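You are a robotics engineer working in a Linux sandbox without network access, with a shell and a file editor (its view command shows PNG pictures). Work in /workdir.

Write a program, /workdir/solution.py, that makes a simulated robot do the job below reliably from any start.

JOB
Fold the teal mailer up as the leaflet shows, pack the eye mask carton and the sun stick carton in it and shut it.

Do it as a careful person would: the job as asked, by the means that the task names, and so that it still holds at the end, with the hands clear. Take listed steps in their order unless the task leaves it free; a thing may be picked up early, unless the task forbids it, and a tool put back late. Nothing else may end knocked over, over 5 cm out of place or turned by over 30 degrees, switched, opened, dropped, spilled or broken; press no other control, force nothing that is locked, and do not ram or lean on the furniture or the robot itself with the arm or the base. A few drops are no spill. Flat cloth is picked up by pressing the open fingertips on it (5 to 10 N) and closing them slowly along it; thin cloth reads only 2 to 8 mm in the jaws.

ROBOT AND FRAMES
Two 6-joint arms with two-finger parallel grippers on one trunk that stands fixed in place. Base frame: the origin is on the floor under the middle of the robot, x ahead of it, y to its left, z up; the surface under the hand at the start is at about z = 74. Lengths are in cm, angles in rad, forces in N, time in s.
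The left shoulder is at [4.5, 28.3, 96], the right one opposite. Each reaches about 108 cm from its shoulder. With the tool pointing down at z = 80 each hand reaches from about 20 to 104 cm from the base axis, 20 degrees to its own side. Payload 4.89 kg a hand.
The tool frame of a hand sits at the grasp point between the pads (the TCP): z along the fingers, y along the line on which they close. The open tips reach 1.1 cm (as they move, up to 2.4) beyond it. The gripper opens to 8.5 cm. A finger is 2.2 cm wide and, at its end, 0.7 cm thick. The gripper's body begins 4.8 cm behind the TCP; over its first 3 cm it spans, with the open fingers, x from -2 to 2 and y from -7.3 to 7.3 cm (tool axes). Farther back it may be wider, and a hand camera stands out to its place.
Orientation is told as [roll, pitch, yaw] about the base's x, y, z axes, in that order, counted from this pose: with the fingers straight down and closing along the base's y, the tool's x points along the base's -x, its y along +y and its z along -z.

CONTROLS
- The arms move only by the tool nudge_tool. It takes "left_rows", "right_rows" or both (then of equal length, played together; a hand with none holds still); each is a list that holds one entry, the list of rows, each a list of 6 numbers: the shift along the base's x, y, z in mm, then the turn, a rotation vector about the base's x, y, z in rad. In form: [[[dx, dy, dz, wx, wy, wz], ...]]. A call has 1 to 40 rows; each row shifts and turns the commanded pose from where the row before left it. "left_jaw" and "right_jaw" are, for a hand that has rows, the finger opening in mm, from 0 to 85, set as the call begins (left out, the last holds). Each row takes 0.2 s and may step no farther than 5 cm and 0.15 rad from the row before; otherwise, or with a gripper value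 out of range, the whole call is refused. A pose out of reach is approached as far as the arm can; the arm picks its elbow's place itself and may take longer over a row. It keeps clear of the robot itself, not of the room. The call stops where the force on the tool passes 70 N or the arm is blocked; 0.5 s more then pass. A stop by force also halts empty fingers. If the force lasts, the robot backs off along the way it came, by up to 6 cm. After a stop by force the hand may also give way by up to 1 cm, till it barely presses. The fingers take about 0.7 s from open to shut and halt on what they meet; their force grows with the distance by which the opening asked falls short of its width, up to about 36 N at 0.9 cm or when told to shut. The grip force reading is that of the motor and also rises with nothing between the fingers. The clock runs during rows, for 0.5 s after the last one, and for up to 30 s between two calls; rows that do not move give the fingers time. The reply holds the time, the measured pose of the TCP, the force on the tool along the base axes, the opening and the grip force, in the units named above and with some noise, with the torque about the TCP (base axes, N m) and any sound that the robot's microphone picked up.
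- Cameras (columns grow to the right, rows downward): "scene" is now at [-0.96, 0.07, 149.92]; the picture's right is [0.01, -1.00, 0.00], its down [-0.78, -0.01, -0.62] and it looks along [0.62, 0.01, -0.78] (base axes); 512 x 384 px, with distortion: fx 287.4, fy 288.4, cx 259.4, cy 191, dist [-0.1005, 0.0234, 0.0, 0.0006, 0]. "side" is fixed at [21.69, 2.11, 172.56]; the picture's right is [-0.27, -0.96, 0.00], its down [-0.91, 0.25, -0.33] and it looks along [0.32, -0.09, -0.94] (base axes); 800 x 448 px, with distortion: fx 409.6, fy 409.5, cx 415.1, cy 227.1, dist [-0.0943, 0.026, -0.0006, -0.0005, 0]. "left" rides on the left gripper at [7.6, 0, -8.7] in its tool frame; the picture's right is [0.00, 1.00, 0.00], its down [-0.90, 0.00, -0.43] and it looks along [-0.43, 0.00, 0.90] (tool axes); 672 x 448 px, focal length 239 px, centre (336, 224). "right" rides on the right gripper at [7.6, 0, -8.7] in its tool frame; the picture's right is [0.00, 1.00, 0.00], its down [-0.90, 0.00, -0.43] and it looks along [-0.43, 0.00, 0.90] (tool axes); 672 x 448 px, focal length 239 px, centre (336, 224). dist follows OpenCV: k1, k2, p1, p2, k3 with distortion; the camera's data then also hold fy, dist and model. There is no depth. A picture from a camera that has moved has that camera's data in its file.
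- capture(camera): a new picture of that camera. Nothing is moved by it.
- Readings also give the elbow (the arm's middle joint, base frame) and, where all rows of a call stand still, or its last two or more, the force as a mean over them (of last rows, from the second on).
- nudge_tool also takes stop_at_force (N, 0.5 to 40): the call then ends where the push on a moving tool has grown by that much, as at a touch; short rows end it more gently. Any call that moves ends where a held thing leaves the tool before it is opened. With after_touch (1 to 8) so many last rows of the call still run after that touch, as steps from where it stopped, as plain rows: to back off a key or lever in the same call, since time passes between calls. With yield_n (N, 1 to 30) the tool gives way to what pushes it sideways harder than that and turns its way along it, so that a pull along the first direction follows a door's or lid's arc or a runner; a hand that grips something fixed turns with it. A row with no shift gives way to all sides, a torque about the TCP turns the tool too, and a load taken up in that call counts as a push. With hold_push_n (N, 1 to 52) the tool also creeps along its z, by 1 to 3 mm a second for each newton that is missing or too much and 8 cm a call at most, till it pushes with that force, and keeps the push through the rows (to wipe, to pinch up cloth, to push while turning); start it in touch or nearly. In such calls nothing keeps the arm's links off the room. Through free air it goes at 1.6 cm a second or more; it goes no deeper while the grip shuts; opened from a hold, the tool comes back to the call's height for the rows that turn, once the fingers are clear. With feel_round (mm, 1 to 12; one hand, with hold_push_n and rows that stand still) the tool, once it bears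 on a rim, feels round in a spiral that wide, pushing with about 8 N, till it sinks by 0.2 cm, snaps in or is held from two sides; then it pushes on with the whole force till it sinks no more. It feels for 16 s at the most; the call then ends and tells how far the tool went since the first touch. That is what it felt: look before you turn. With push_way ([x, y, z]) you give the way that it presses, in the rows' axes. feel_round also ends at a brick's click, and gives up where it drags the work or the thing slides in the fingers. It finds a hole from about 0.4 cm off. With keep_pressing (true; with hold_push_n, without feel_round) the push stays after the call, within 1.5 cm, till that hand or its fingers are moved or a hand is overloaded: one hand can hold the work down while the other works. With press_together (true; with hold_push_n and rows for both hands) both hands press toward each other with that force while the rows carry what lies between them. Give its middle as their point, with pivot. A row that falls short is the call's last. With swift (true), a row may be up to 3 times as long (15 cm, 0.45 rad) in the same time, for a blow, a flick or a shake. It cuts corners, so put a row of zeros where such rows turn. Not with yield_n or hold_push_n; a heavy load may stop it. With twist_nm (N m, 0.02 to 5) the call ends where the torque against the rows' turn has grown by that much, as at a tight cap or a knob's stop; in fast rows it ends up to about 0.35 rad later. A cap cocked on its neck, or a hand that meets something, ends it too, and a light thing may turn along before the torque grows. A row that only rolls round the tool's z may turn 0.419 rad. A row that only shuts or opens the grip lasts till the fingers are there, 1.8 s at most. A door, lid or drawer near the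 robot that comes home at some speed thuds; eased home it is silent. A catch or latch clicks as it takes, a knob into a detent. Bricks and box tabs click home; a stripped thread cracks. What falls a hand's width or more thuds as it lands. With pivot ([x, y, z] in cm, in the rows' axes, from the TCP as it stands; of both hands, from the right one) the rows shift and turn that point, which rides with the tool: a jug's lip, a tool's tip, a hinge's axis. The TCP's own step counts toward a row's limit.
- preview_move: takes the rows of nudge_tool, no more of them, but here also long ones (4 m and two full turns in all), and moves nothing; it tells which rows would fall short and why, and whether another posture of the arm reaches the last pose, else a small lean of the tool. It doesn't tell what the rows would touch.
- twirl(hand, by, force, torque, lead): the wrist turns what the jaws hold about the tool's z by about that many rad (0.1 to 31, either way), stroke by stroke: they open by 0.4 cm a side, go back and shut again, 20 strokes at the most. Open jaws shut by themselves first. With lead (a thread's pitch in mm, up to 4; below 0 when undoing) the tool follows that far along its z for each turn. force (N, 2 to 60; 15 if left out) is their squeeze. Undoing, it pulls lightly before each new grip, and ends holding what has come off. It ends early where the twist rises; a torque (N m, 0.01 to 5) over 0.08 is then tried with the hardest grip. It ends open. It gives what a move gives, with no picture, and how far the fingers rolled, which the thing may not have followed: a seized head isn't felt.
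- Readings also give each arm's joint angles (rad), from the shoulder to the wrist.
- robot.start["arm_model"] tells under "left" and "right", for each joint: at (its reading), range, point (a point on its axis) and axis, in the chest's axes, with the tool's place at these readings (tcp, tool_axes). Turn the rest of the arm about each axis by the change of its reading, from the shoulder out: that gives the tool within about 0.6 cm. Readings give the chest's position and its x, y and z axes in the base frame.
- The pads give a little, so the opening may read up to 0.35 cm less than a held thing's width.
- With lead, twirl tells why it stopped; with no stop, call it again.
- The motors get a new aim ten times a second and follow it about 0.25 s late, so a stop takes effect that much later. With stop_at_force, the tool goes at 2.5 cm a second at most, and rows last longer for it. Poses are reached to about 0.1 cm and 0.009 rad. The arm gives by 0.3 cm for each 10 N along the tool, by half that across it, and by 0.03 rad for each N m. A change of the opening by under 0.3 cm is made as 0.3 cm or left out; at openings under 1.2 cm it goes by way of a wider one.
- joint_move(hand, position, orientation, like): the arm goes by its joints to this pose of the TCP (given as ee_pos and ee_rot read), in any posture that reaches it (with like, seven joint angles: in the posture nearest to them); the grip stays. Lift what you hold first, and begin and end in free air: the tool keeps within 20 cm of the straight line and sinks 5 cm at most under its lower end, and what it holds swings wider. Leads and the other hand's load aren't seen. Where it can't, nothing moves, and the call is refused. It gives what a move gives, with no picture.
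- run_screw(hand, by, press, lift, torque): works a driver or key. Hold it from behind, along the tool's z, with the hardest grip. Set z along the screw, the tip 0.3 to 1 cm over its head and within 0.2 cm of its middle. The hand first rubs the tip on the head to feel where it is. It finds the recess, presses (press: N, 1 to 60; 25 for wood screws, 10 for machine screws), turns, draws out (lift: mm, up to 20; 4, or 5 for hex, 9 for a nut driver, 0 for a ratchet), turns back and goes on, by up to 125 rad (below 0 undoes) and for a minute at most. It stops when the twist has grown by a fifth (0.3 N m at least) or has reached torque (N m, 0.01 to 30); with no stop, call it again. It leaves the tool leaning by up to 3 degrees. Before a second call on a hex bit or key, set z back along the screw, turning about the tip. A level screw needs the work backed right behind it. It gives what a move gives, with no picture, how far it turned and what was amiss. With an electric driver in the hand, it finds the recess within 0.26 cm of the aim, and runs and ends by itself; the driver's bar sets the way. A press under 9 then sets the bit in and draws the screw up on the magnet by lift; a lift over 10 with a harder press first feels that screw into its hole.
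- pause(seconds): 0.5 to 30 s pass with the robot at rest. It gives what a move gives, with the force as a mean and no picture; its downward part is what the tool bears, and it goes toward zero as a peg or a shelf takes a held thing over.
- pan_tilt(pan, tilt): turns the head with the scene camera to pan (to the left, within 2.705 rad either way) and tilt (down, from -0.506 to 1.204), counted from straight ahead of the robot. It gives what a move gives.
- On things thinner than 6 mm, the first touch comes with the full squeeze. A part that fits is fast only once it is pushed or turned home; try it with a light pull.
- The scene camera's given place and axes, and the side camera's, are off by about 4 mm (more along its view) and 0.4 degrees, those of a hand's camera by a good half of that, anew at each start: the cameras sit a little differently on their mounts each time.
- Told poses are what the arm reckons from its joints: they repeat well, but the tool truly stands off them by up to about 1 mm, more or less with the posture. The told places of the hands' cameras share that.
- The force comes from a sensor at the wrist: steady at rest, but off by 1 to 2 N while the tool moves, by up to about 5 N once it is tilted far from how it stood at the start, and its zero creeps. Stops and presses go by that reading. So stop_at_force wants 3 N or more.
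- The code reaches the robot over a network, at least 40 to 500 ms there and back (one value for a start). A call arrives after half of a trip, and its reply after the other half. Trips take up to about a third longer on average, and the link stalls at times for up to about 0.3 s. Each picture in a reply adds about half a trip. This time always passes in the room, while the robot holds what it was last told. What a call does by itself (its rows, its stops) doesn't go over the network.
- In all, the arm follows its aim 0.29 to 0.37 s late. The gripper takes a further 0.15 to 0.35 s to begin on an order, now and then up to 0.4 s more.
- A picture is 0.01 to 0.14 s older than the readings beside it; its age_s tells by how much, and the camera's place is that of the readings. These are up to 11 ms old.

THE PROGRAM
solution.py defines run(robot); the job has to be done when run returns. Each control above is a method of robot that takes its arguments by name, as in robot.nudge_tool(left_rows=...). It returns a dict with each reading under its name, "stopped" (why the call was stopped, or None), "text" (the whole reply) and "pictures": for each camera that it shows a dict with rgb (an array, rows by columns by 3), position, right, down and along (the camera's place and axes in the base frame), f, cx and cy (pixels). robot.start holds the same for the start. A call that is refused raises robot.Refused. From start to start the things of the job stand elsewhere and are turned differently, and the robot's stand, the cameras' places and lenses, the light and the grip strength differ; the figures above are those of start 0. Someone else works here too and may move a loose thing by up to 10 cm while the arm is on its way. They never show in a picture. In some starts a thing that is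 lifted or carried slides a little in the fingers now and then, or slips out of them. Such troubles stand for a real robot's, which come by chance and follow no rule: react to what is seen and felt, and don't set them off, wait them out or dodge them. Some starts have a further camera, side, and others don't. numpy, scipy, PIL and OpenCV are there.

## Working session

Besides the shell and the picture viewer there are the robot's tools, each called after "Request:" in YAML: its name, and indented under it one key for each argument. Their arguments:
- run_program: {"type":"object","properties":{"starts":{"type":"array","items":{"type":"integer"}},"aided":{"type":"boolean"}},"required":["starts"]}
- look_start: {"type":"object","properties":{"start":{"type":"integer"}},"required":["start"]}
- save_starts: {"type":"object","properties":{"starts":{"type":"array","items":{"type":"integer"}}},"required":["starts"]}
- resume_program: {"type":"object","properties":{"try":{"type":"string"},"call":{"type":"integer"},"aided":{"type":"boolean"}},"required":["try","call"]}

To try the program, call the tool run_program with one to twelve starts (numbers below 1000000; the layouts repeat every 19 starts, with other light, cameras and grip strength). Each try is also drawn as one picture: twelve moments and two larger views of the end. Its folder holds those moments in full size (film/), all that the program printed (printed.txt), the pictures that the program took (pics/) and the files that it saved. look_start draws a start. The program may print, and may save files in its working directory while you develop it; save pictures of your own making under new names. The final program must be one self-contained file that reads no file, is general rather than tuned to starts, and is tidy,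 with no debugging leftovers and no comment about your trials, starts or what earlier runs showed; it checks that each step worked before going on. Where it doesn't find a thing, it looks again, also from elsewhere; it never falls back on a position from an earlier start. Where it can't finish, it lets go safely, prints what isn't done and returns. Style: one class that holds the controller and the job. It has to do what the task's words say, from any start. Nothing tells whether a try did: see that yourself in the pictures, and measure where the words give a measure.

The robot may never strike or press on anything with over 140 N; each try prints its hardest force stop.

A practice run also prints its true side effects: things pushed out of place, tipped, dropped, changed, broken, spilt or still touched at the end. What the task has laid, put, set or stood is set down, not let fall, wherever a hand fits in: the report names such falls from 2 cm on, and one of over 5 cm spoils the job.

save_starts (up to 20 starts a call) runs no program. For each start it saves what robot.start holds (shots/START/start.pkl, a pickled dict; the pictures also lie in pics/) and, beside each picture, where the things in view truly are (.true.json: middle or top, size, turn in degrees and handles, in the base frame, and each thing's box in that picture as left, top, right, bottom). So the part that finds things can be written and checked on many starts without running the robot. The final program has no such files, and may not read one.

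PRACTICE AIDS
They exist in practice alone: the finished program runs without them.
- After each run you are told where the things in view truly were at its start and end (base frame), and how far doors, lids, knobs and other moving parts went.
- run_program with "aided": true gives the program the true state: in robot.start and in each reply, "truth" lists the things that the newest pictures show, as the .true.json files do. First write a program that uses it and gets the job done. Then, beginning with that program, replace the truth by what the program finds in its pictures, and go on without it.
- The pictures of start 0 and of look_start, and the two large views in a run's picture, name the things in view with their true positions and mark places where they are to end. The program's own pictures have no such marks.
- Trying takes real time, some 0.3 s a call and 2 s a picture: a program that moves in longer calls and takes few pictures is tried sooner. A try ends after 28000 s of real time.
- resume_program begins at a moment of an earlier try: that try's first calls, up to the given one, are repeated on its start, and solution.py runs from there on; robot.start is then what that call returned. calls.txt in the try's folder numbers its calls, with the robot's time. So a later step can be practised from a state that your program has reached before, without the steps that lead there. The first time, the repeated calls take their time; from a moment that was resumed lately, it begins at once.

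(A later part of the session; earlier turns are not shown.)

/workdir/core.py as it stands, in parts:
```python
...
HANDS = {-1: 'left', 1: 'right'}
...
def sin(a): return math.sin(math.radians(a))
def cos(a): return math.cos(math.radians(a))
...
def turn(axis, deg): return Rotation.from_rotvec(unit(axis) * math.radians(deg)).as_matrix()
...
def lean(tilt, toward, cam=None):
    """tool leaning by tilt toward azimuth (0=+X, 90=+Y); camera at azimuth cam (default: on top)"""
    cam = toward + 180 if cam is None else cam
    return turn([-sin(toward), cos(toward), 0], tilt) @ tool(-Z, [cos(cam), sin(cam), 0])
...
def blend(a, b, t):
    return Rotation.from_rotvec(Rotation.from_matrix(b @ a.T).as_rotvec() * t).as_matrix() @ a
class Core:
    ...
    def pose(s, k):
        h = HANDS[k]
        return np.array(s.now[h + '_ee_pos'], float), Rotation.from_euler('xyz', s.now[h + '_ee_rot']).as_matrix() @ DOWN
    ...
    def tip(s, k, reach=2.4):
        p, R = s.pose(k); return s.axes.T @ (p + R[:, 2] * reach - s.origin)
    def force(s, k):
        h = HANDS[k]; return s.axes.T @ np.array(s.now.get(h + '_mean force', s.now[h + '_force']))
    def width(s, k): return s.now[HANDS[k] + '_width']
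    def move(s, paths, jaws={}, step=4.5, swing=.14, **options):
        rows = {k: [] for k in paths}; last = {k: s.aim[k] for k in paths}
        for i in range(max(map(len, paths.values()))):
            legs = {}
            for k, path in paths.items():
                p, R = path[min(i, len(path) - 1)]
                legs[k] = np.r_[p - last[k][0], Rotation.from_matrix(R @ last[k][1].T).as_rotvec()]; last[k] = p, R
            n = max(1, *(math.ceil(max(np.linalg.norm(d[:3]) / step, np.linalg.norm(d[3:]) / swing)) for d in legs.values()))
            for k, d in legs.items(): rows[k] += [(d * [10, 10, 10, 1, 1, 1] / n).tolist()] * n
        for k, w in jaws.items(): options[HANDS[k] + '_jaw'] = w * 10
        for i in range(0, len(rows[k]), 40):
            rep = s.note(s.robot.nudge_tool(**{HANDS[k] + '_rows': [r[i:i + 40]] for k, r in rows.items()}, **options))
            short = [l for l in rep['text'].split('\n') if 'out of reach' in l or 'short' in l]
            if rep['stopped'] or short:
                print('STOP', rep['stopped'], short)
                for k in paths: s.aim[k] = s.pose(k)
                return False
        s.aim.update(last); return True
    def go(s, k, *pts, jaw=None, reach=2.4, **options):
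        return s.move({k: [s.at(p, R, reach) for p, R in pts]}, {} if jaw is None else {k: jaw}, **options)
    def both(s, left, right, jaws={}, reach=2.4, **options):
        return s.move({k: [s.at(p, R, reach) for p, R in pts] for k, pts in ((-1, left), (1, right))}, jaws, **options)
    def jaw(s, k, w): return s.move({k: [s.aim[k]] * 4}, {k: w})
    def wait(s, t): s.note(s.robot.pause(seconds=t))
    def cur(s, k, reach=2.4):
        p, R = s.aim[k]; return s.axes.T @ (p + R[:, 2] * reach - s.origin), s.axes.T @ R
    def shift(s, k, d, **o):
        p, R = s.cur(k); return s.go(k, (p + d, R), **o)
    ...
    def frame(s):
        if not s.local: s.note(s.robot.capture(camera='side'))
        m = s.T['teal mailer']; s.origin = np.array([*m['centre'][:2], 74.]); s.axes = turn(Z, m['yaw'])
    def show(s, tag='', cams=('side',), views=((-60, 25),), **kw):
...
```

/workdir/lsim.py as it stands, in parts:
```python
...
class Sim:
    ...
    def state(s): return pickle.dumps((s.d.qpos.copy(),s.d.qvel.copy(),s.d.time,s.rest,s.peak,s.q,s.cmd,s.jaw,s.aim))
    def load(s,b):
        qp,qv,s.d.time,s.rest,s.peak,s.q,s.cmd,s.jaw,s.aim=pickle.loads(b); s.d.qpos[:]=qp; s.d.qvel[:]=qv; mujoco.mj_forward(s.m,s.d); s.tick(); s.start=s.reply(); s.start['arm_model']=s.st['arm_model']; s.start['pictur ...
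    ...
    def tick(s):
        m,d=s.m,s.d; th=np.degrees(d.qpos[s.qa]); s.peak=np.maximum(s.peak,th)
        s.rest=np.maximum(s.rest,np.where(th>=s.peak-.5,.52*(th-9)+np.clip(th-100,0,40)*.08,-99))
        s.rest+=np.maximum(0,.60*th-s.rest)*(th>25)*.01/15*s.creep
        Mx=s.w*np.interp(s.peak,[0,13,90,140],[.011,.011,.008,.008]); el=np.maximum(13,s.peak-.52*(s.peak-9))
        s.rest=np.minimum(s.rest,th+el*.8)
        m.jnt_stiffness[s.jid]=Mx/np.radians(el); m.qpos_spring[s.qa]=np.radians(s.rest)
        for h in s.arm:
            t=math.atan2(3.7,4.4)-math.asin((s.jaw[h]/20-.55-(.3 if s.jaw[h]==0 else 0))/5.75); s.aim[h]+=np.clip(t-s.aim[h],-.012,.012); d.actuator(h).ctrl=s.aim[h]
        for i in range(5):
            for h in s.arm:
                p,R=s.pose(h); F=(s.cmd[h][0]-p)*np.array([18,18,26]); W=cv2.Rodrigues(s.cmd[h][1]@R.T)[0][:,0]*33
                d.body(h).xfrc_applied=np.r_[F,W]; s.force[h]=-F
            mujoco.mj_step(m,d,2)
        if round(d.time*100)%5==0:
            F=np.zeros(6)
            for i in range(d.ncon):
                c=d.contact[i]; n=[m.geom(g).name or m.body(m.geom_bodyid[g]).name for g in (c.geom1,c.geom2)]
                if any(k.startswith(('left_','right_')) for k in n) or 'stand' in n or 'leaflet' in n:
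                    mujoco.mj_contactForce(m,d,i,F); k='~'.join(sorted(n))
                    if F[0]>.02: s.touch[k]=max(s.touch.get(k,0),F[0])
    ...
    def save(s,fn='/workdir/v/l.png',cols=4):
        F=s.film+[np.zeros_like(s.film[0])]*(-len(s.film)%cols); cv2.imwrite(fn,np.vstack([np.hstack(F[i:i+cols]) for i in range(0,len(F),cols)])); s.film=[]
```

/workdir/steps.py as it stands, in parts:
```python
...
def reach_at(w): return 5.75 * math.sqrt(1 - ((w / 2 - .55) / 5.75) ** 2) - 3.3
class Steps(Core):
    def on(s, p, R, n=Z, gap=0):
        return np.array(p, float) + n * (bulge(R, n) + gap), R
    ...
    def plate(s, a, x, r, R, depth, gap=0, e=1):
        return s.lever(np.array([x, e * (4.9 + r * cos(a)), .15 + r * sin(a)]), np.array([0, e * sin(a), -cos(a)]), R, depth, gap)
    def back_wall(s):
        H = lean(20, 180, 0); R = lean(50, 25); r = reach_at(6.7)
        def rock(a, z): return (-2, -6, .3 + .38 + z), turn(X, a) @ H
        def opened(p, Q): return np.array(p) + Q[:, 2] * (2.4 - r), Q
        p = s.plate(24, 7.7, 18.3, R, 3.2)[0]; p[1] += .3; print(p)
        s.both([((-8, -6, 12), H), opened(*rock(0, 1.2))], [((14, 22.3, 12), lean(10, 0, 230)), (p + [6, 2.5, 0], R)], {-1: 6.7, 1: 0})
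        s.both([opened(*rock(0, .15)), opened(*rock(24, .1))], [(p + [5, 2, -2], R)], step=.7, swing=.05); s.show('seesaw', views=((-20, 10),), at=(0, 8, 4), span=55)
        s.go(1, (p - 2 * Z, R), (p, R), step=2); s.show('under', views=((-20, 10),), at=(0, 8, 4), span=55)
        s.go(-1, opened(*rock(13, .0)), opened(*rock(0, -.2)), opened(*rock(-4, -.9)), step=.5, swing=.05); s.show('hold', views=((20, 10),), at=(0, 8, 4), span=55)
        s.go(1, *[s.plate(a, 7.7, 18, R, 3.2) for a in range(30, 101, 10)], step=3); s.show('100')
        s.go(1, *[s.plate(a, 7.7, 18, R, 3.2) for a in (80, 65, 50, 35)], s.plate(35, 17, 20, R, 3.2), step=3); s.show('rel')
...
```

```bash
cd /workdir; cat > solution.py <<'E'
import sys; sys.path.insert(0,'/workdir')
from steps import *
def run(robot):
    s=Steps(robot); s.frame(); R=lean(0,0,270)
    def log(t): print(t,s.tip(-1),s.tip(1),s.force(-1),s.force(1))
    def f(o,z,d=(0,0)): s.both([((-14.2-o+d[0],-6.15-o+d[1],z),R)],[((14.2+o+d[0],6.15+o+d[1],z),R)],step=1.5); log((o,z,d))
    log('start'); f(1.2,.03); f(1.2,-.1)
    for o in (.6,.3,.08): f(o,-.1)
    s.show('in',cams=('left','right'))
    for d in (.5,1.5,4): f(.08,-.1,(d,0)); s.show('')
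    for d in (-1,-4): f(.08,-.1,(4,d)); s.show('')
    for d in (3,0): f(.08,-.1,(d,-4)); s.show('')
E
```

```text
(no output)
```

Request:
resume_program:
  try: "017_start14"
  call: 10
  aided: true

```text
start 14: the program ran to its end; ended at 40 s after 22 calls; force stops 0; side effects: gift right back ear is still touched; picture: runs/019_start14/film.png
truly, at the start (base frame, cm): teal mailer middle [59.4, 0.8, 74.1], turned -94.0 degrees; eye mask carton middle [55.9, 38.1, 74.9], turned 100.0 degrees; teal mailer inside top [59.8, 0.7, 74.3], turned -94.0 degrees; sun stick carton middle [51.2, -26.7, 74.9], turned -87.0 degrees; pink rugby ball middle [77.5, 42.0, 79.6], turned 93.0 degrees; teal mailer right inner wall middle [57.9, -18.0, 74.1], turned to -0.0 degrees (shut 90.0, open 0.0); teal mailer right wall top middle [58.2, -14.8, 74.1], turned to -0.0 degrees (shut 90.0, open 0.0); teal mailer right outer wall middle [58.4, -11.5, 74.1], turned to -0.0 degrees (shut 90.0, open 0.0); teal mailer right back ear middle [66.2, -10.9, 74.1], turned to 0.0 degrees (shut 90.0, open 0.0); teal mailer left inner wall middle [60.8, 19.5, 74.1], turned to -0.0 degrees (shut 90.0, open 0.0); teal mailer right front ear middle [50.8, -9.7, 74.1], turned to -0.0 degrees (shut 90.0, open 0.0); teal mailer right lid wing middle [74.1, -10.7, 74.1], turned to 0.0 degrees (shut 90.0, open 0.0); teal mailer left wall top middle [60.5, 16.3, 74.1], turned to -0.0 degrees (shut 90.0, open 0.0); teal mailer left back ear middle [67.9, 11.3, 74.1], turned to 0.0 degrees (shut 90.0, open 0.0); teal mailer left outer wall middle [60.3, 13.0, 74.1], turned to -0.0 degrees (shut 90.0, open 0.0); teal mailer left lid wing middle [75.6, 9.9, 74.1], turned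 to 0.0 degrees (shut 90.0, open 0.0)
truly, at the end (base frame, cm): teal mailer middle [55.5, 0.8, 74.2], turned -94.0 degrees; eye mask carton middle [55.9, 38.1, 74.9], turned 100.0 degrees; teal mailer inside top [55.9, 0.7, 74.3], turned -94.0 degrees; sun stick carton middle [55.1, -45.0, 74.9], turned 0.0 degrees; teal mailer right back ear middle [62.4, -10.9, 74.2], turned to -0.0 degrees (shut 90.0, open 0.0); teal mailer left front ear middle [48.6, 12.4, 74.2], turned to 0.0 degrees (shut 90.0, open 0.0); teal mailer right wall top middle [54.3, -14.8, 74.2], turned to 0.0 degrees (shut 90.0, open 0.0); teal mailer right outer wall middle [54.6, -11.5, 74.2], turned to -0.0 degrees (shut 90.0, open 0.0); teal mailer left outer wall middle [56.4, 13.0, 74.2], turned to 0.0 degrees (shut 90.0, open 0.0); teal mailer right inner wall middle [54.1, -18.0, 74.2], turned to 0.0 degrees (shut 90.0, open 0.0); teal mailer left inner wall middle [56.9, 19.5, 74.2], turned to 0.0 degrees (shut 90.0, open 0.0); teal mailer right lid wing middle [70.2, -10.7, 74.2], turned to 0.0 degrees (shut 90.0, open 0.0); teal mailer right front ear middle [47.0, -9.8, 74.2], turned to 0.0 degrees (shut 90.0, open 0.0); teal mailer back wall middle [63.3, 0.2, 74.2], turned to 0.0 degrees (shut 90.0, open 0.0); teal mailer left back ear middle [64.0, 11.3, 74.2], turned to 0.0 degrees (shut 90.0, open 0.0); teal mailer front wall middle [47.7, 1.3, 74.2], turned to -0.0 degrees (shut 90.0, open 0.0)
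truly, parts that move: teal mailer right inner wall turns from 90 (shut) to 0 (open) degrees: -0 at the start, -0 to -0 on the way, 0 at the end; teal mailer right wall top turns from 90 (shut) to 0 (open) degrees: -0 at the start, -0 to -0 on the way, 0 at the end; teal mailer right outer wall turns from 90 (shut) to 0 (open) degrees: -0 at the start, -0 to -0 on the way, -0 at the end; teal mailer right back ear turns from 90 (shut) to 0 (open) degrees: 0 at the start, 0 to 0.1 on the way, -0 at the end; teal mailer left inner wall turns from 90 (shut) to 0 (open) degrees: -0 at the start, -0 to -0 on the way, 0 at the end; teal mailer right front ear turns from 90 (shut) to 0 (open) degrees: -0 at the start, -0 to -0 on the way, 0 at the end; teal mailer right lid wing turns from 90 (shut) to 0 (open) degrees: 0 at the start, 0 to 0 on the way, 0 at the end; teal mailer left wall top turns from 90 (shut) to 0 (open) degrees: -0 at the start, -0 to -0 on the way, 0 at the end
start [-15.38  -7.39  -0.01] [15.42  7.36  0.04] [-0.82  0.24  1.  ] [-0.41  0.07  1.3 ]
(1.2, 0.03, (0, 0)) [-15.38  -7.39   0.  ] [15.42  7.36  0.04] [-0.52  0.26  1.  ] [-0.29 -0.12  2.9 ]
(1.2, -0.1, (0, 0)) [-15.38  -7.39  -0.02] [15.41  7.36  0.04] [-0.22  0.29  3.5 ] [-0.34 -0.93  5.1 ]
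(0.6, -0.1, (0, 0)) [-14.78  -6.85   0.01] [14.88  6.8   0.04] [-0.73 -2.46  4.4 ] [1.24 2.29 3.9 ]
(0.3, -0.1, (0, 0)) [-14.51  -6.53   0.01] [14.57  6.53  0.03] [-0.67 -1.85  3.4 ] [1.52 2.61 4.3 ]
(0.08, -0.1, (0, 0)) [-14.29  -6.22   0.01] [14.35  6.33  0.01] [-1.35 -0.8   2.7 ] [1.83 2.53 4.9 ]
## in t28 [59.4, 0.8, 74.1] -94.0 0  | F [-1. -1.  3.] [2. 3. 5.]
(0.08, -0.1, (0.5, 0)) [-13.83  -6.17   0.  ] [14.63  6.22  0.02] [-1.95 -0.74  3.1 ] [-3.03  0.39  5.2 ]
##  t30 [59.4, 0.5, 74.1] -94.0 0  | F [-2. -1.  3.] [-3.  0.  5.]
(0.08, -0.1, (1.5, 0)) [-12.84  -6.19   0.02] [15.69  6.22  0.02] [-2.02 -1.24  4.  ] [-3.58 -0.35  5.  ]
##  t31 [59.3, -0.5, 74.1] -94.0 0  | F [-2. -1.  4.] [-4. -0.  5.]
(0.08, -0.1, (4, 0)) [-10.3   -6.24  -0.01] [18.26  6.2   0.03] [-1.08 -0.28  1.5 ] [-3.9  -0.07  5.6 ]
##  t33 [59.1, -3.0, 74.2] -94.0 0  | F [-1. -0.  1.] [-4. -0.  6.]
(0.08, -0.1, (4, -1)) [-10.26  -7.15   0.02] [18.38  5.37  0.03] [-0.43  1.87  3.5 ] [-0.14  3.5   5.1 ]
##  t34 [58.5, -3.1, 74.2] -95.0 0  | F [-0.  2.  3.] [-0.  3.  5.]
(0.08, -0.1, (4, -4)) [-10.29 -10.25   0.02] [18.35  2.34  0.03] [-0.5   1.47  3.1 ] [1.42 4.11 5.3 ]
##  t36 [55.7, -3.0, 74.2] -96.0 0  | F [-1.  1.  3.] [1. 4. 5.]
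(0.08, -0.1, (3, -4)) [-11.16 -10.26   0.01] [17.53  2.23  0.01] [ 1.52 -0.19  2.9 ] [ 4.23 -0.31  7.1 ]
##  t38 [55.6, -2.2, 74.2] -96.0 0  | F [ 2. -0.  3.] [ 4. -0.  7.]
(0.08, -0.1, (0, -4)) [-14.25 -10.26   0.01] [14.42  2.2   0.02] [ 1.35 -0.61  3.4 ] [ 3.97 -0.83  6.7 ]
##  t40 [55.5, 0.8, 74.2] -94.0 0  | F [ 1. -1.  3.] [ 4. -1.  7.]
```

```bash
cd /workdir
python - <<'E'
s=open('steps.py').read()
s=s.replace(", .03)",", -.1)")
i=s.index('    def back_wall(')
s=s[:i]+'''    E = -1.5
    def opened(s, p, Q, w): return np.array(p) + Q[:, 2] * (2.42 - reach_at(w)), Q
    def back_wall(s):
        H = lean(15, 180, 0); R = lean(50, 25)
        def rock(a, z): return s.opened(np.array([-1, s.E, 0]) + turn(X, a) @ Z * (.3 + .28 + z), turn(X, a) @ H, 4.6)
        p = s.plate(25, 7.7, 18.3, R, 3.2)[0]
        s.both([((-8, s.E, 12), H), rock(0, 1.5)], [((14, 22.3, 12), lean(10, 0, 230)), (p + [6, 2.5, 0], R)], {-1: 4.6, 1: 0})
        s.both([rock(0, -.6), rock(20, -.6)], [(p + [5, 2, -2], R)], step=.7, swing=.07); s.show('seesaw', views=((-20, 10),), at=(0, 8, 4), span=55)
        s.go(1, (p - 2 * Z, R), (p, R), step=2); s.show('under', views=((-20, 10),), at=(0, 8, 4), span=55)
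        s.go(-1, rock(10, -.8), rock(-1.5, -1.2), step=.5, swing=.06); s.show('hold', views=((20, 10),), at=(0, 8, 4), span=55)
        s.go(1, *[s.plate(a, 7.7, 18, R, 3.2) for a in range(30, 91, 10)], step=3); s.show('90')
        s.go(1, *[s.plate(a, 7.7, 18, R, 3.2) for a in (70, 50, 33)], step=3); s.show('rel')
        H = lean(20, 180, 180)
        s.go(-1, rock(0, 2), s.opened((-16.5, 1.6, 2.3), H, 4.6), step=3); s.go(-1, s.opened((-16.5, 1.6, -.6), H, 4.6), step=1); s.show('flap')
        V = lean(20, 50, 250)
        s.go(1, *[s.plate(a, 7.7, 18, R, 3.2) for a in range(40, 111, 10)], s.plate(122, 6, 15, blend(R, V, .4), 2), s.plate(130, 3, 10, blend(R, V, .8), 1), s.plate(135, 0, 6, V, .5), s.plate(140, -1, 5.5, V, .5, -.3), step=3); s.show('140', views=((-60, 25), (170, 15)))
        s.wait(6)
        s.go(1, s.plate(130, 3, 10, blend(R, V, .8), 1), s.plate(115, 6, 15, blend(R, V, .5), 2), *[s.plate(a, 7.7, 18, R, 3.2) for a in (100, 85, 72)], s.plate(72, 17, 20, R, 3.2), step=3); s.show('rel')
    def hold(s, k, x=3, y=2.3):
        H = lean(25, 90 - 90 * k, 270)
        p = s.cur(k)[0]
        s.go(k, (np.r_[p[:2], max(p[2], 9)], s.cur(k)[1]), ((k * (x + 2), y - 1, 9), H), s.on((k * x, y, 1.5), H), jaw=0); s.go(k, s.on((k * x, y, -1.1), H), step=1)
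    def front_wall(s):
        R = lean(28, 270, 270)
        s.hold(-1, 2.5)
        s.go(1, ((24, 0, 18), lean(10, 0, 270)), ((10, -13.5, 8), R), ((2.5, -13.5, -1.5), R))
        s.go(1, s.plate(0, 2.5, 5.92, R, 1.7, .3, -1), *[s.plate(a, 2.5, 5.92, R, np.interp(a, [90, 140], [1.7, 1.3]), 0, -1) for a in range(10, 141, 10)], s.plate(140, 2.5, 5.92, R, 1.3, -.5, -1), step=1.5); s.show('F140')
        s.wait(6)
        s.go(1, *[s.plate(a, 2.5, 5.92, R, 1.5, 0, -1) for a in (120, 95, 65)], ((6, -10, 9), R), step=2); s.show('rel')
'''
open('steps.py','w').write(s)
s=open('lsim.py').read()
s=s.replace("*.01/15*s.creep","*.01/4*s.creep")
open('lsim.py','w').write(s)
s=open('core.py').read()
s=s.replace("""                print('STOP', rep['stopped'], short)
""","""                print('STOP', rep['stopped'], short)
                if 'held thing' in str(rep['stopped']) and not getattr(s, 'carrying', 0):
                    for k in paths: s.aim[k] = s.pose(k)
                    for k in jaws: options.pop(HANDS[k] + '_jaw')
                    return s.move(paths, jaws, step, swing, **options)
""")
open('core.py','w').write(s)
E
cat > t2.py <<'E'
from lsim import *; from steps import *
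r=Sim(0,pose=(38+1.5,-2,-90),cartons=[(55,42,0),(55,-45,0)]); b=Steps(r); b.frame()
b.back_wall(); b.frame(); b.front_wall(); r.save()
open('v/s_walls.pkl','wb').write(r.state())
E
python t2.py
```

```text
## seesaw t7 (39.4 -2.0 74.7) -90.0/20  | base~l.apad:6.8 base~l.bpad:8.3 | 
## under t8 (39.4 -2.0 74.7) -90.0/20  | base~l.apad:4.2 base~l.bpad:3.7 | 
## hold t10 (39.5 -2.0 74.2) -90.0/0 lid=9 B=19 | base~l.apad:5.3 base~l.bpad:17.6 r.aknuck~tuck:0.4 r.bknuck~tuck:1.7 | 
## 90 t12 (39.5 -2.0 74.2) -90.0/0 tuck=5 lid=11 B=82 | base~l.apad:3.0 base~l.bpad:16.6 r.bknuck~tuck:2.3 l.bcoupler~lid:2.9 | 
## rel t14 (39.5 -2.0 74.2) -90.0/0 B=38 | base~l.apad:1.6 base~l.bpad:16.6 l.bcoupler~lid:0.3 r.bknuck~tuck:1.1 | 
## flap t22 (39.5 -2.0 74.2) -90.0/0 B=37 | base~l.bpad:29.9 Li~l.apad:8.5 Li~l.bpad:8.3 | !left joint5 -2.21
## 140 t26 (39.4 -2.0 74.2) -90.4/0 lid=3 B=139 | Li~l.apad:8.8 Li~l.bpad:8.3 r.bknuck~tuck:1.5 r.bpad~tuck:1.2 lid~r.bpad:4.8 | !left joint5 -1.81
## rel t36 (39.2 -2.0 74.2) -90.7/0 lid=2 B=86 | lid~r.bpad:4.4 Li~l.apad:8.5 Li~l.bpad:8.2 r.bknuck~tuck:0.3 | !left joint5 -1.81
## F140 t49 (39.1 -4.0 74.2) -94.3/0 F=139 lid=104 B=12 | Li~l.apad:6.3 Li~l.bpad:6.5 l.box~tuck:1.1 l.box~lid:13.6 base~l.apad:14.6 base~l.bpad:8.9 F~r.bknuck:8.6 F~r.apad:4.6 F~r.bpad:6.1 | !left joint5 -3.67 !right bar -1.11
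## rel t57 (39.1 -4.0 74.2) -94.3/0 F=87 lid=104 B=12 | base~l.apad:11.3 base~l.bpad:9.0 F~r.apad:4.7 F~r.bpad:6.0 l.box~lid:3.9 | !left joint5 -3.67
```

View /workdir/v/l.png

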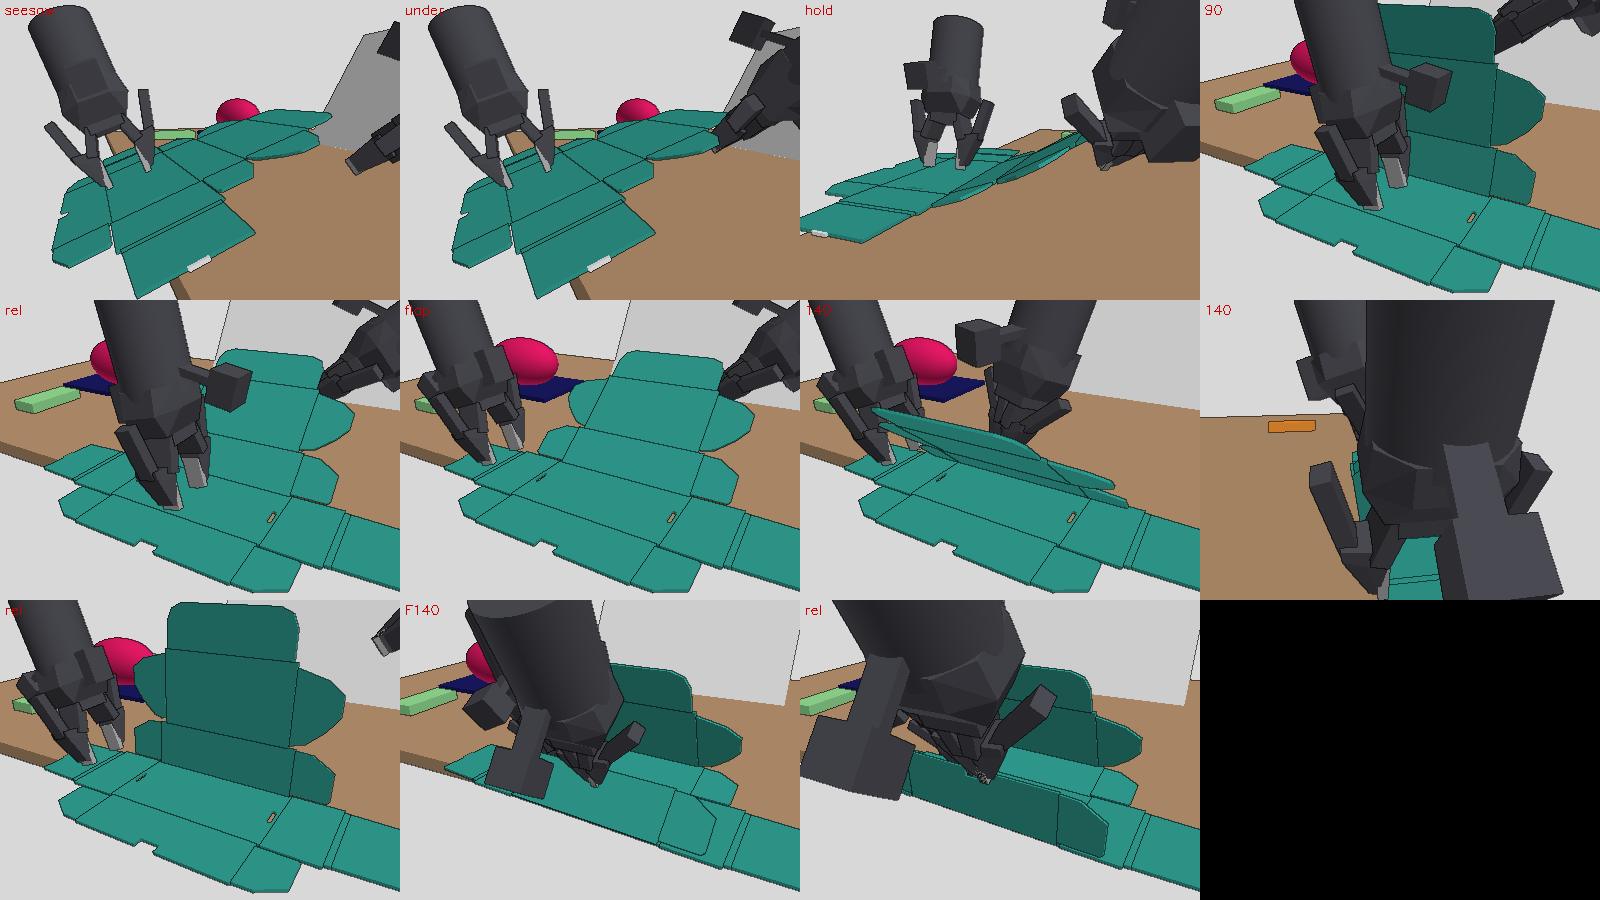

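```bash
cd /workdir; python - <<'E'
s=open('core.py').read()
i=s.index('    def move('); j=s.index('        for k, w in jaws.items()')
s=s[:i]+'''    def split(s, k, R):
        """an orientation as a lean from straight down and a roll within this wrist's range"""
        axis = np.cross(-Z, R[:, 2]); tilt = axis / np.sinc(math.acos(np.clip(-R[2, 2], -1, 1)) / math.pi)
        x = cv2.Rodrigues(-tilt)[0] @ R[:, 0]; low = math.radians(20 * k - 180)
        return np.r_[tilt, (math.atan2(-x[1], -x[0]) - low) % math.tau + low]
    def move(s, paths, jaws={}, step=4.5, swing=.14, **options):
        rows = {k: [] for k in paths}; last = {k: s.aim[k] for k in paths}
        for i in range(max(map(len, paths.values()))):
            ends = {k: path[min(i, len(path) - 1)] for k, path in paths.items()}
            turns = {k: (s.split(k, last[k][1]), s.split(k, ends[k][1])) for k in paths}
            n = max(1, *(math.ceil(max(np.linalg.norm(ends[k][0] - last[k][0]) / step, 1.05 * np.linalg.norm(b - a) / swing)) for k, (a, b) in turns.items()))
            for k, (a, b) in turns.items():
                between = np.linspace(a, b, n + 1)
                poses = Rotation.from_rotvec(between[:, :3]) * Rotation.from_rotvec(between[:, 3:] * Z)
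                rows[k] += [[*((ends[k][0] - last[k][0]) * 10 / n).tolist(), *w.tolist()] for w in (poses[1:] * poses[:-1].inv()).as_rotvec()]
            last = ends
'''+s[j:]
s=s.replace("swing=.14","swing=.13")
open('core.py','w').write(s)
s=open('steps.py').read()
i=s.index('    def back_wall(')
s=s[:i]+'''    def back_wall(s):
        H = lean(15, 180, 0); R = lean(50, 25)
        def rock(a, z): return s.opened(np.array([-1, s.E, 0]) + turn(X, a) @ Z * (.3 + .28 + z), turn(X, a) @ H, 4.6)
        p = s.plate(25, 7.7, 18.3, R, 3.2)[0]
        s.both([((-8, s.E, 12), H), rock(0, 1.5)], [((14, 22.3, 12), lean(10, 0, 230)), (p + [6, 2.5, 0], R)], {-1: 4.6, 1: 0})
        s.both([rock(0, -.6), rock(20, -.6)], [(p + [5, 2, -2], R)], step=.7, swing=.07); s.show('seesaw', views=((-20, 10),), at=(0, 8, 4), span=55)
        s.go(1, (p - 2 * Z, R), (p, R), step=2)
        s.go(-1, rock(10, -.8), rock(-1.5, -1.2), step=.5, swing=.06); s.show('hold', views=((20, 10),), at=(0, 8, 4), span=55)
        s.go(1, *[s.plate(a, 7.7, 18, R, 3.2) for a in range(30, 81, 10)], step=3); s.show('80')
        s.go(1, *[s.plate(a, 7.7, 18, R, 3.2) for a in (60, 45, 28)], s.plate(28, 17, 20, R, 3.2), step=3)
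        s.shift(-1, 3.5 * Z); s.show('rel')
    def front_wall(s):
        R = lean(28, 270, 270); H = lean(25, 170, 260)
        s.both([s.on((-2.5, 2.3, 1.5), H)], [((24, 0, 18), lean(10, 0, 270)), ((12, -13.5, 8), R)], {-1: 0})
        s.both([s.on((-2.5, 2.3, -1.1), H)], [((2.5, -13.5, -1.5), R)], step=3)
        s.go(1, s.plate(0, 2.5, 5.92, R, 1.7, .3, -1), *[s.plate(a, 2.5, 5.92, R, np.interp(a, [90, 140], [1.7, 1.3]), 0, -1) for a in range(10, 141, 10)], s.plate(140, 2.5, 5.92, R, 1.3, -.5, -1), step=1.5); s.show('F140')
        s.wait(6)
        s.go(1, *[s.plate(a, 2.5, 5.92, R, 1.5, 0, -1) for a in (120, 95, 65)], ((8, -10, 9), R), step=2)
        s.shift(-1, 9 * Z); s.show('rel')
    def back_over(s):
        H = lean(20, 180, 180); R = lean(50, 25); V = lean(20, 50, 250)
        s.both([((-14, 1.6, 9), H), s.opened((-16.5, 1.6, 2.3), H, 4.6)], [((24, 5, 18), lean(10, 0, 250)), s.plate(26, 17, 20, R, 3.2)], {-1: 4.6})
        s.both([s.opened((-16.5, 1.6, -.9), H, 4.6)], [s.plate(26, 7.7, 18, R, 3.2)], step=2.5); s.show('flap')
        s.go(1, *[s.plate(a, 7.7, 18, R, 3.2) for a in range(40, 111, 10)], s.plate(122, 6, 15, blend(R, V, .4), 2), s.plate(130, 3, 10, blend(R, V, .8), 1), s.plate(135, 0, 6, V, .5), s.plate(140, -1, 5.5, V, .5, -.3), step=3); s.show('140')
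        s.wait(6)
        s.go(1, s.plate(130, 3, 10, blend(R, V, .8), 1), s.plate(115, 6, 15, blend(R, V, .5), 2), *[s.plate(a, 7.7, 18, R, 3.2) for a in (100, 85, 72)], s.plate(72, 19, 20, R, 3.2), step=3)
        s.shift(-1, 11 * Z); s.show('rel')
    def az(s, k, a): return a if k > 0 else 180 - a
    def hold(s, k):
        H = lean(14, s.az(k, -22), s.az(k, -45))
        s.go(k, ((k * 17, -3, 13), H), ((k * 6, -.5, 11), H), s.on((k * 3, .6, 1.5), H), jaw=0); s.go(k, s.on((k * 3, .6, -1.0), H), step=1)
    def unhold(s, k):
        H = s.cur(k)[1]
        s.go(k, s.on((k * 3, .6, 2), H), ((k * 6, -.5, 11), H), ((k * 19, -3, 13), H))
    def ear(s, k, e, f, a=83, gap=0):
        R = lean(50, s.az(k, 0), 270)
        up = np.array([0, e * cos(a), sin(a)]); m = np.array([0, -e * sin(a), cos(a)])
        u = k * X * cos(f) + m * sin(f); n = k * X * sin(f) - m * cos(f)
        return s.on(np.array([k * 8.98, e * 4.9, .15]) + up * 1.8 + u * 3.0, R, n, .15 + gap)
    def ears(s, k, dwell=4):
        for e in (1, -1):
            p, R = s.ear(k, e, 0, gap=1.5)
            s.go(k, (p + [k * 9, 0, 7], R), (p + [k * 4, 0, .5], R), (p, R), jaw=0)
            s.go(k, *[s.ear(k, e, f) for f in range(0, 141, 20)], s.ear(k, e, 140, gap=-.7), step=1.2); s.show('ear')
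            if dwell: s.wait(dwell)
            s.go(k, *[s.ear(k, e, f) for f in (115, 90, 65)], (s.ear(k, e, 65)[0] + [k * 4, 0, 2], R), step=2); s.show('rel', views=())
'''
open('steps.py','w').write(s)
E
cat > t2.py <<'E'
from lsim import *; from steps import *
r=Sim(0,pose=(38+1.5,-2,-90),cartons=[(55,42,0),(55,-45,0)]); b=Steps(r); b.frame()
b.back_wall(); b.front_wall(); b.frame(); b.back_over(); b.frame()
open('v/s_walls.pkl','wb').write(r.state())
b.hold(1); b.ears(-1); b.unhold(1); b.frame(); b.hold(-1); b.ears(1); r.save()
open('v/s_ears.pkl','wb').write(r.state())
E
python t2.py
```

```text
## seesaw t7 (39.4 -2.0 74.7) -90.0/20  | base~l.apad:6.8 base~l.bpad:8.3 | 
## hold t10 (39.5 -2.0 74.2) -90.0/0 lid=9 B=19 | base~l.apad:5.3 base~l.bpad:17.6 r.aknuck~tuck:0.4 r.bknuck~tuck:1.7 | 
## 80 t13 (39.5 -2.0 74.2) -90.0/0 tuck=2 lid=9 B=76 | base~l.apad:0.7 base~l.bpad:16.6 r.bknuck~tuck:2.3 | 
## rel t16 (39.5 -2.0 74.2) -90.0/0 B=34 | base~l.apad:0.8 base~l.bpad:16.6 r.bknuck~tuck:1.0 | 
## F140 t26 (39.5 -2.0 74.2) -89.9/0 F=139 B=34 | base~l.apad:10.1 base~l.bpad:7.4 F~r.apad:3.3 F~r.bpad:3.2 F~r.aknuck:1.1 F~r.bknuck:0.8 | !right bar -0.92
## rel t35 (39.5 -2.0 74.2) -89.9/0 F=87 B=33 | base~l.apad:9.1 base~l.bpad:7.4 F~r.apad:3.3 F~r.bpad:3.3 | 
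## flap t41 (39.5 -2.0 74.2) -89.9/0 F=87 B=33 | Li~l.apad:10.6 Li~l.bpad:10.3 | 
## 140 t46 (39.4 -2.0 74.2) -90.3/0 F=87 lid=2 B=139 | Li~l.apad:11.0 Li~l.bpad:10.3 r.bknuck~tuck:1.5 r.bpad~tuck:1.0 lid~r.bpad:4.7 | 
## rel t57 (39.3 -2.0 74.2) -90.7/0 F=86 B=85 | lid~r.bpad:4.5 Li~l.apad:10.7 Li~l.bpad:10.2 r.bknuck~tuck:0.2 | 
## ear t70 (39.3 -2.0 74.2) -90.7/0 F=85 LBe=139 B=68 | base~r.bpad:20.7 base~r.apad:15.0 LBe~l.bknuck:0.9 Rw~r.bcoupler:0.2 LBe~l.bpad:6.9 | 
## rel t76 (39.3 -2.0 74.2) -90.8/0 F=85 LBe=85 B=72 | base~r.apad:15.0 base~r.bpad:17.3 LBe~l.bpad:4.2 | 
## ear t81 (39.3 -2.0 74.2) -90.8/0 LFe=139 F=70 LBe=85 B=72 | base~r.apad:15.0 base~r.bpad:17.3 LFe~l.bknuck:0.3 LFe~l.bpad:5.2 | !left joint2 0.05
## rel t87 (39.2 -2.0 74.2) -90.7/0 LFe=85 F=75 LBe=85 B=72 | base~r.apad:15.0 base~r.bpad:17.2 LFe~l.bpad:4.8 | 
## ear t99 (39.2 -2.0 74.2) -90.7/0 LFe=85 F=76 RBe=139 LBe=85 B=68 | base~r.apad:5.4 base~r.bpad:7.2 base~l.apad:20.7 base~l.bpad:15.0 RBe~r.aknuck:0.7 Lw~l.acoupler:0.2 RBe~r.apad:6.9 | 
## rel t105 (39.3 -2.0 74.2) -90.7/0 LFe=85 F=76 RBe=85 LBe=85 B=72 | base~l.apad:17.3 base~l.bpad:15.0 RBe~r.apad:4.1 | 
## ear t110 (39.3 -2.0 74.2) -90.7/0 RFe=139 LFe=85 F=70 RBe=85 LBe=85 B=72 | base~l.apad:17.3 base~l.bpad:15.0 RFe~r.aknuck:0.5 RFe~r.apad:5.2 | !right joint2 0.01
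## rel t115 (39.2 -2.0 74.2) -90.7/0 RFe=85 LFe=85 F=75 RBe=85 LBe=85 B=73 | base~l.apad:17.3 base~l.bpad:15.0 RFe~r.apad:4.8 | 
```

View /workdir/v/l.png

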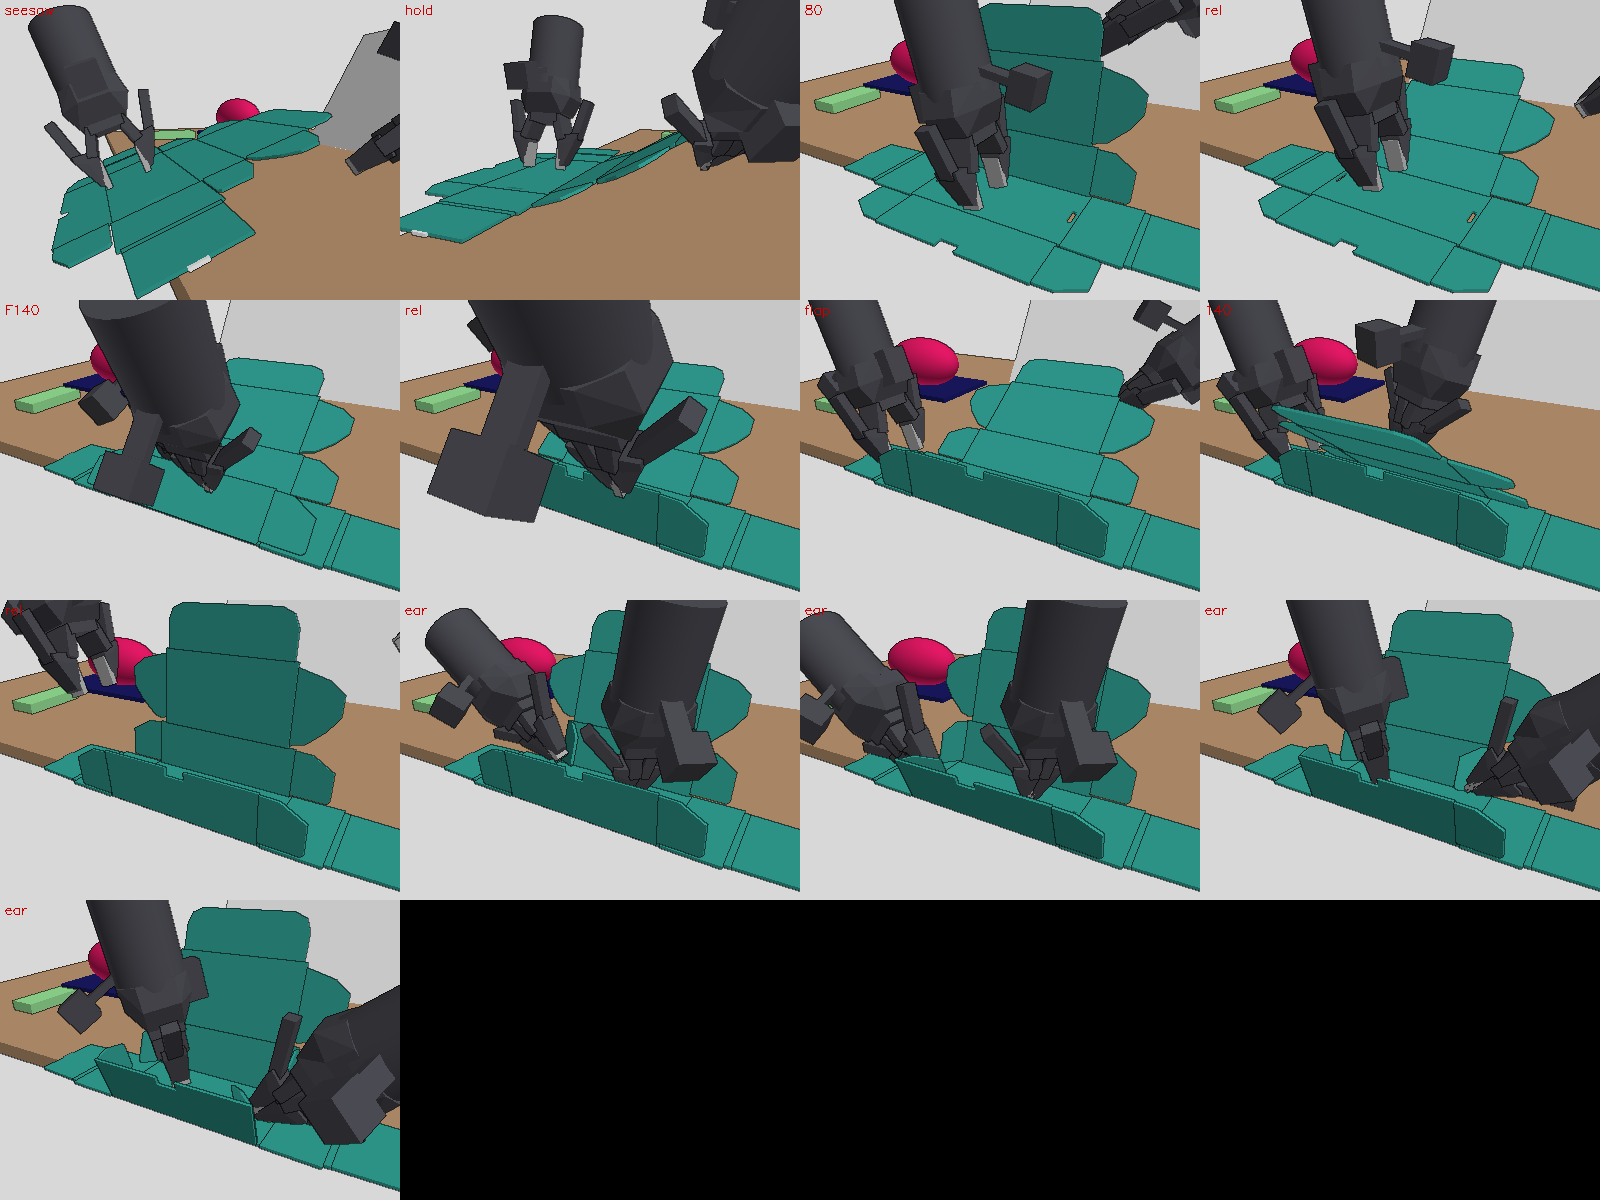

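```bash
cd /workdir; cat >> steps.py <<'E'
    def roll(s, k):
        g = 3.2
        def finger(x, y, z, R, w=g):
            """the inner finger's tip at (x, y, z)"""
            out = R[:, 1] * np.sign(R[0, 1]) * k
            return s.opened(np.array([k * x, y, z]) + out * (w / 2 + .35), R, w)
        R = lean(30, 270, 270); V = lean(6, 270, 270)
        def arc(a, y, R, r=9.5, off=1.0): return finger(9.32 + r * cos(a) + off * sin(a), y, .15 + r * sin(a) - off * cos(a), R)
        s.go(k, finger(19, -8.5, 7, R), finger(19, -8, -1.7, R), jaw=g)
        s.go(k, arc(-3, -3.9, R, off=1.3), *[arc(a, -3.5, R, off=1.2) for a in (10, 20, 30, 40)], step=1.5); s.show('40', views=((-30, 25),))
        s.go(k, arc(55, -3, blend(R, V, .3), off=1.1), arc(70, -2, blend(R, V, .6), off=.9), arc(88, -.7, V, off=.7), step=1.5); s.show('88', views=((-30, 25),))
        s.go(k, *[finger(9.1 + 3.7 * cos(a) + .6 * sin(a), 0, 6.1 + 3.7 * sin(a) - .3 * cos(a), V) for a in (110, 135, 160)], finger(5.8, 0, 6.5, V), step=1.2); s.show('over', views=((-90, 35),), span=30)
        s.go(k, finger(5.95, 0, 4, V), finger(5.95, 0, 1.6, V), step=.8); s.show('down', views=((-90, 50),), span=30)
        for w in (2.4, 1.8, 1.2, .8):
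            s.go(k, s.opened((k * (9.5 - w / 2), 0, 1.6), V, w), jaw=w); s.jaw(k, w); print(w, s.width(k)); s.show('shut%s' % w, views=())
        s.go(k, s.opened((k * 8.9, 0, 1.6), V, 2.5), jaw=2.5); s.jaw(k, 2.5); s.show('open', views=())
        s.go(k, s.opened((k * 8.9, 0, 9), V, 2.5), ((k * 19, -3, 12), V)); s.show('done', views=((-100, 50),), span=30)
E
cat > t3.py <<'E'
from lsim import *; from steps import *
r=Sim(0,pose=(38+1.5,-2,-90),cartons=[(55,42,0),(55,-45,0)]); r.load(open('v/s_ears.pkl','rb').read()); b=Steps(r); b.aim=dict(zip((-1,1),(r.cmd['left'],r.cmd['right']))); b.frame()
b.shift(1,[8,0,6]); b.roll(1); r.save(cols=3)
E
python t3.py
```

```text
## 40 t122 (39.6 -1.9 74.2) -88.3/0 RFe=85 LFe=85 F=75 RBe=85 LBe=85 B=73 Ri=3 Rt=4 Ro=44 | base~l.apad:20.4 base~l.bpad:17.4 Ri~r.aknuck:3.7 | !right joint2 -0.09 !right bar 2.73
## 88 t124 (41.0 -1.8 74.2) -76.2/0 RFe=88 LFe=85 F=76 RBe=88 LBe=85 B=75 Ri=5 Rt=6 Ro=85 | base~l.apad:20.4 base~l.bpad:17.0 Ri~r.aknuck:7.9 Ri~r.apad:2.6 | !right joint2 0.11
## over t126 (41.5 -1.6 74.2) -71.7/0 RFe=85 LFe=85 F=76 RBe=85 LBe=84 B=75 Ro=38 | base~l.apad:20.6 base~l.bpad:15.8 Ri~r.aknuck:8.0 Ri~r.apad:9.6 | 
STOP force []
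## down t128 (41.5 -1.6 74.2) -71.6/0 RFe=83 LFe=85 F=74 RBe=85 LBe=84 B=75 Ro=38 | base~l.apad:17.9 base~l.bpad:14.7 F~r.bpad:22.3 RFe~r.bpad:48.4 | 
STOP force []
2.4 2.4
## shut2.4 t130 (41.5 -1.6 74.2) -71.5/0 RFe=83 LFe=85 F=74 RBe=84 LBe=84 B=75 Ro=38 | base~l.apad:17.6 base~l.bpad:14.8 F~r.bpad:29.0 RFe~r.bpad:66.0 | 
STOP force []
1.8 1.8
## shut1.8 t131 (41.5 -1.6 74.2) -71.5/0 RFe=82 LFe=85 F=74 RBe=84 LBe=84 B=75 Ro=38 | base~l.apad:17.4 base~l.bpad:14.9 F~r.bpad:31.7 RFe~r.bpad:53.0 | 
STOP force []
1.2 1.2
## shut1.2 t133 (41.5 -1.6 74.2) -71.5/0 RFe=81 LFe=85 F=71 RBe=84 LBe=84 B=75 Ro=38 | base~l.apad:17.4 base~l.bpad:14.9 F~r.apad:10.0 F~r.bpad:28.9 RFe~r.bpad:66.6 | 
STOP force []
0.8 0.8
## shut0.8 t135 (41.5 -1.6 74.2) -71.5/0 RFe=83 LFe=85 F=71 RBe=84 LBe=84 B=76 Ro=39 | base~l.apad:17.9 base~l.bpad:15.4 F~r.apad:12.2 F~r.bpad:13.4 RFe~r.bpad:63.1 | 
## open t137 (41.5 -1.6 74.2) -71.4/0 RFe=40 LFe=84 F=28 RBe=84 LBe=84 B=76 Ro=38 | base~l.apad:17.4 base~l.bpad:15.0 F~r.bpad:29.3 RFe~r.bpad:9.3 | 
## done t139 (41.5 -1.6 74.2) -71.4/0 RFe=75 LFe=84 F=74 RBe=84 LBe=84 B=76 Ro=38 | base~l.apad:17.3 base~l.bpad:14.9 RFe~r.bpad:5.1 | 
```

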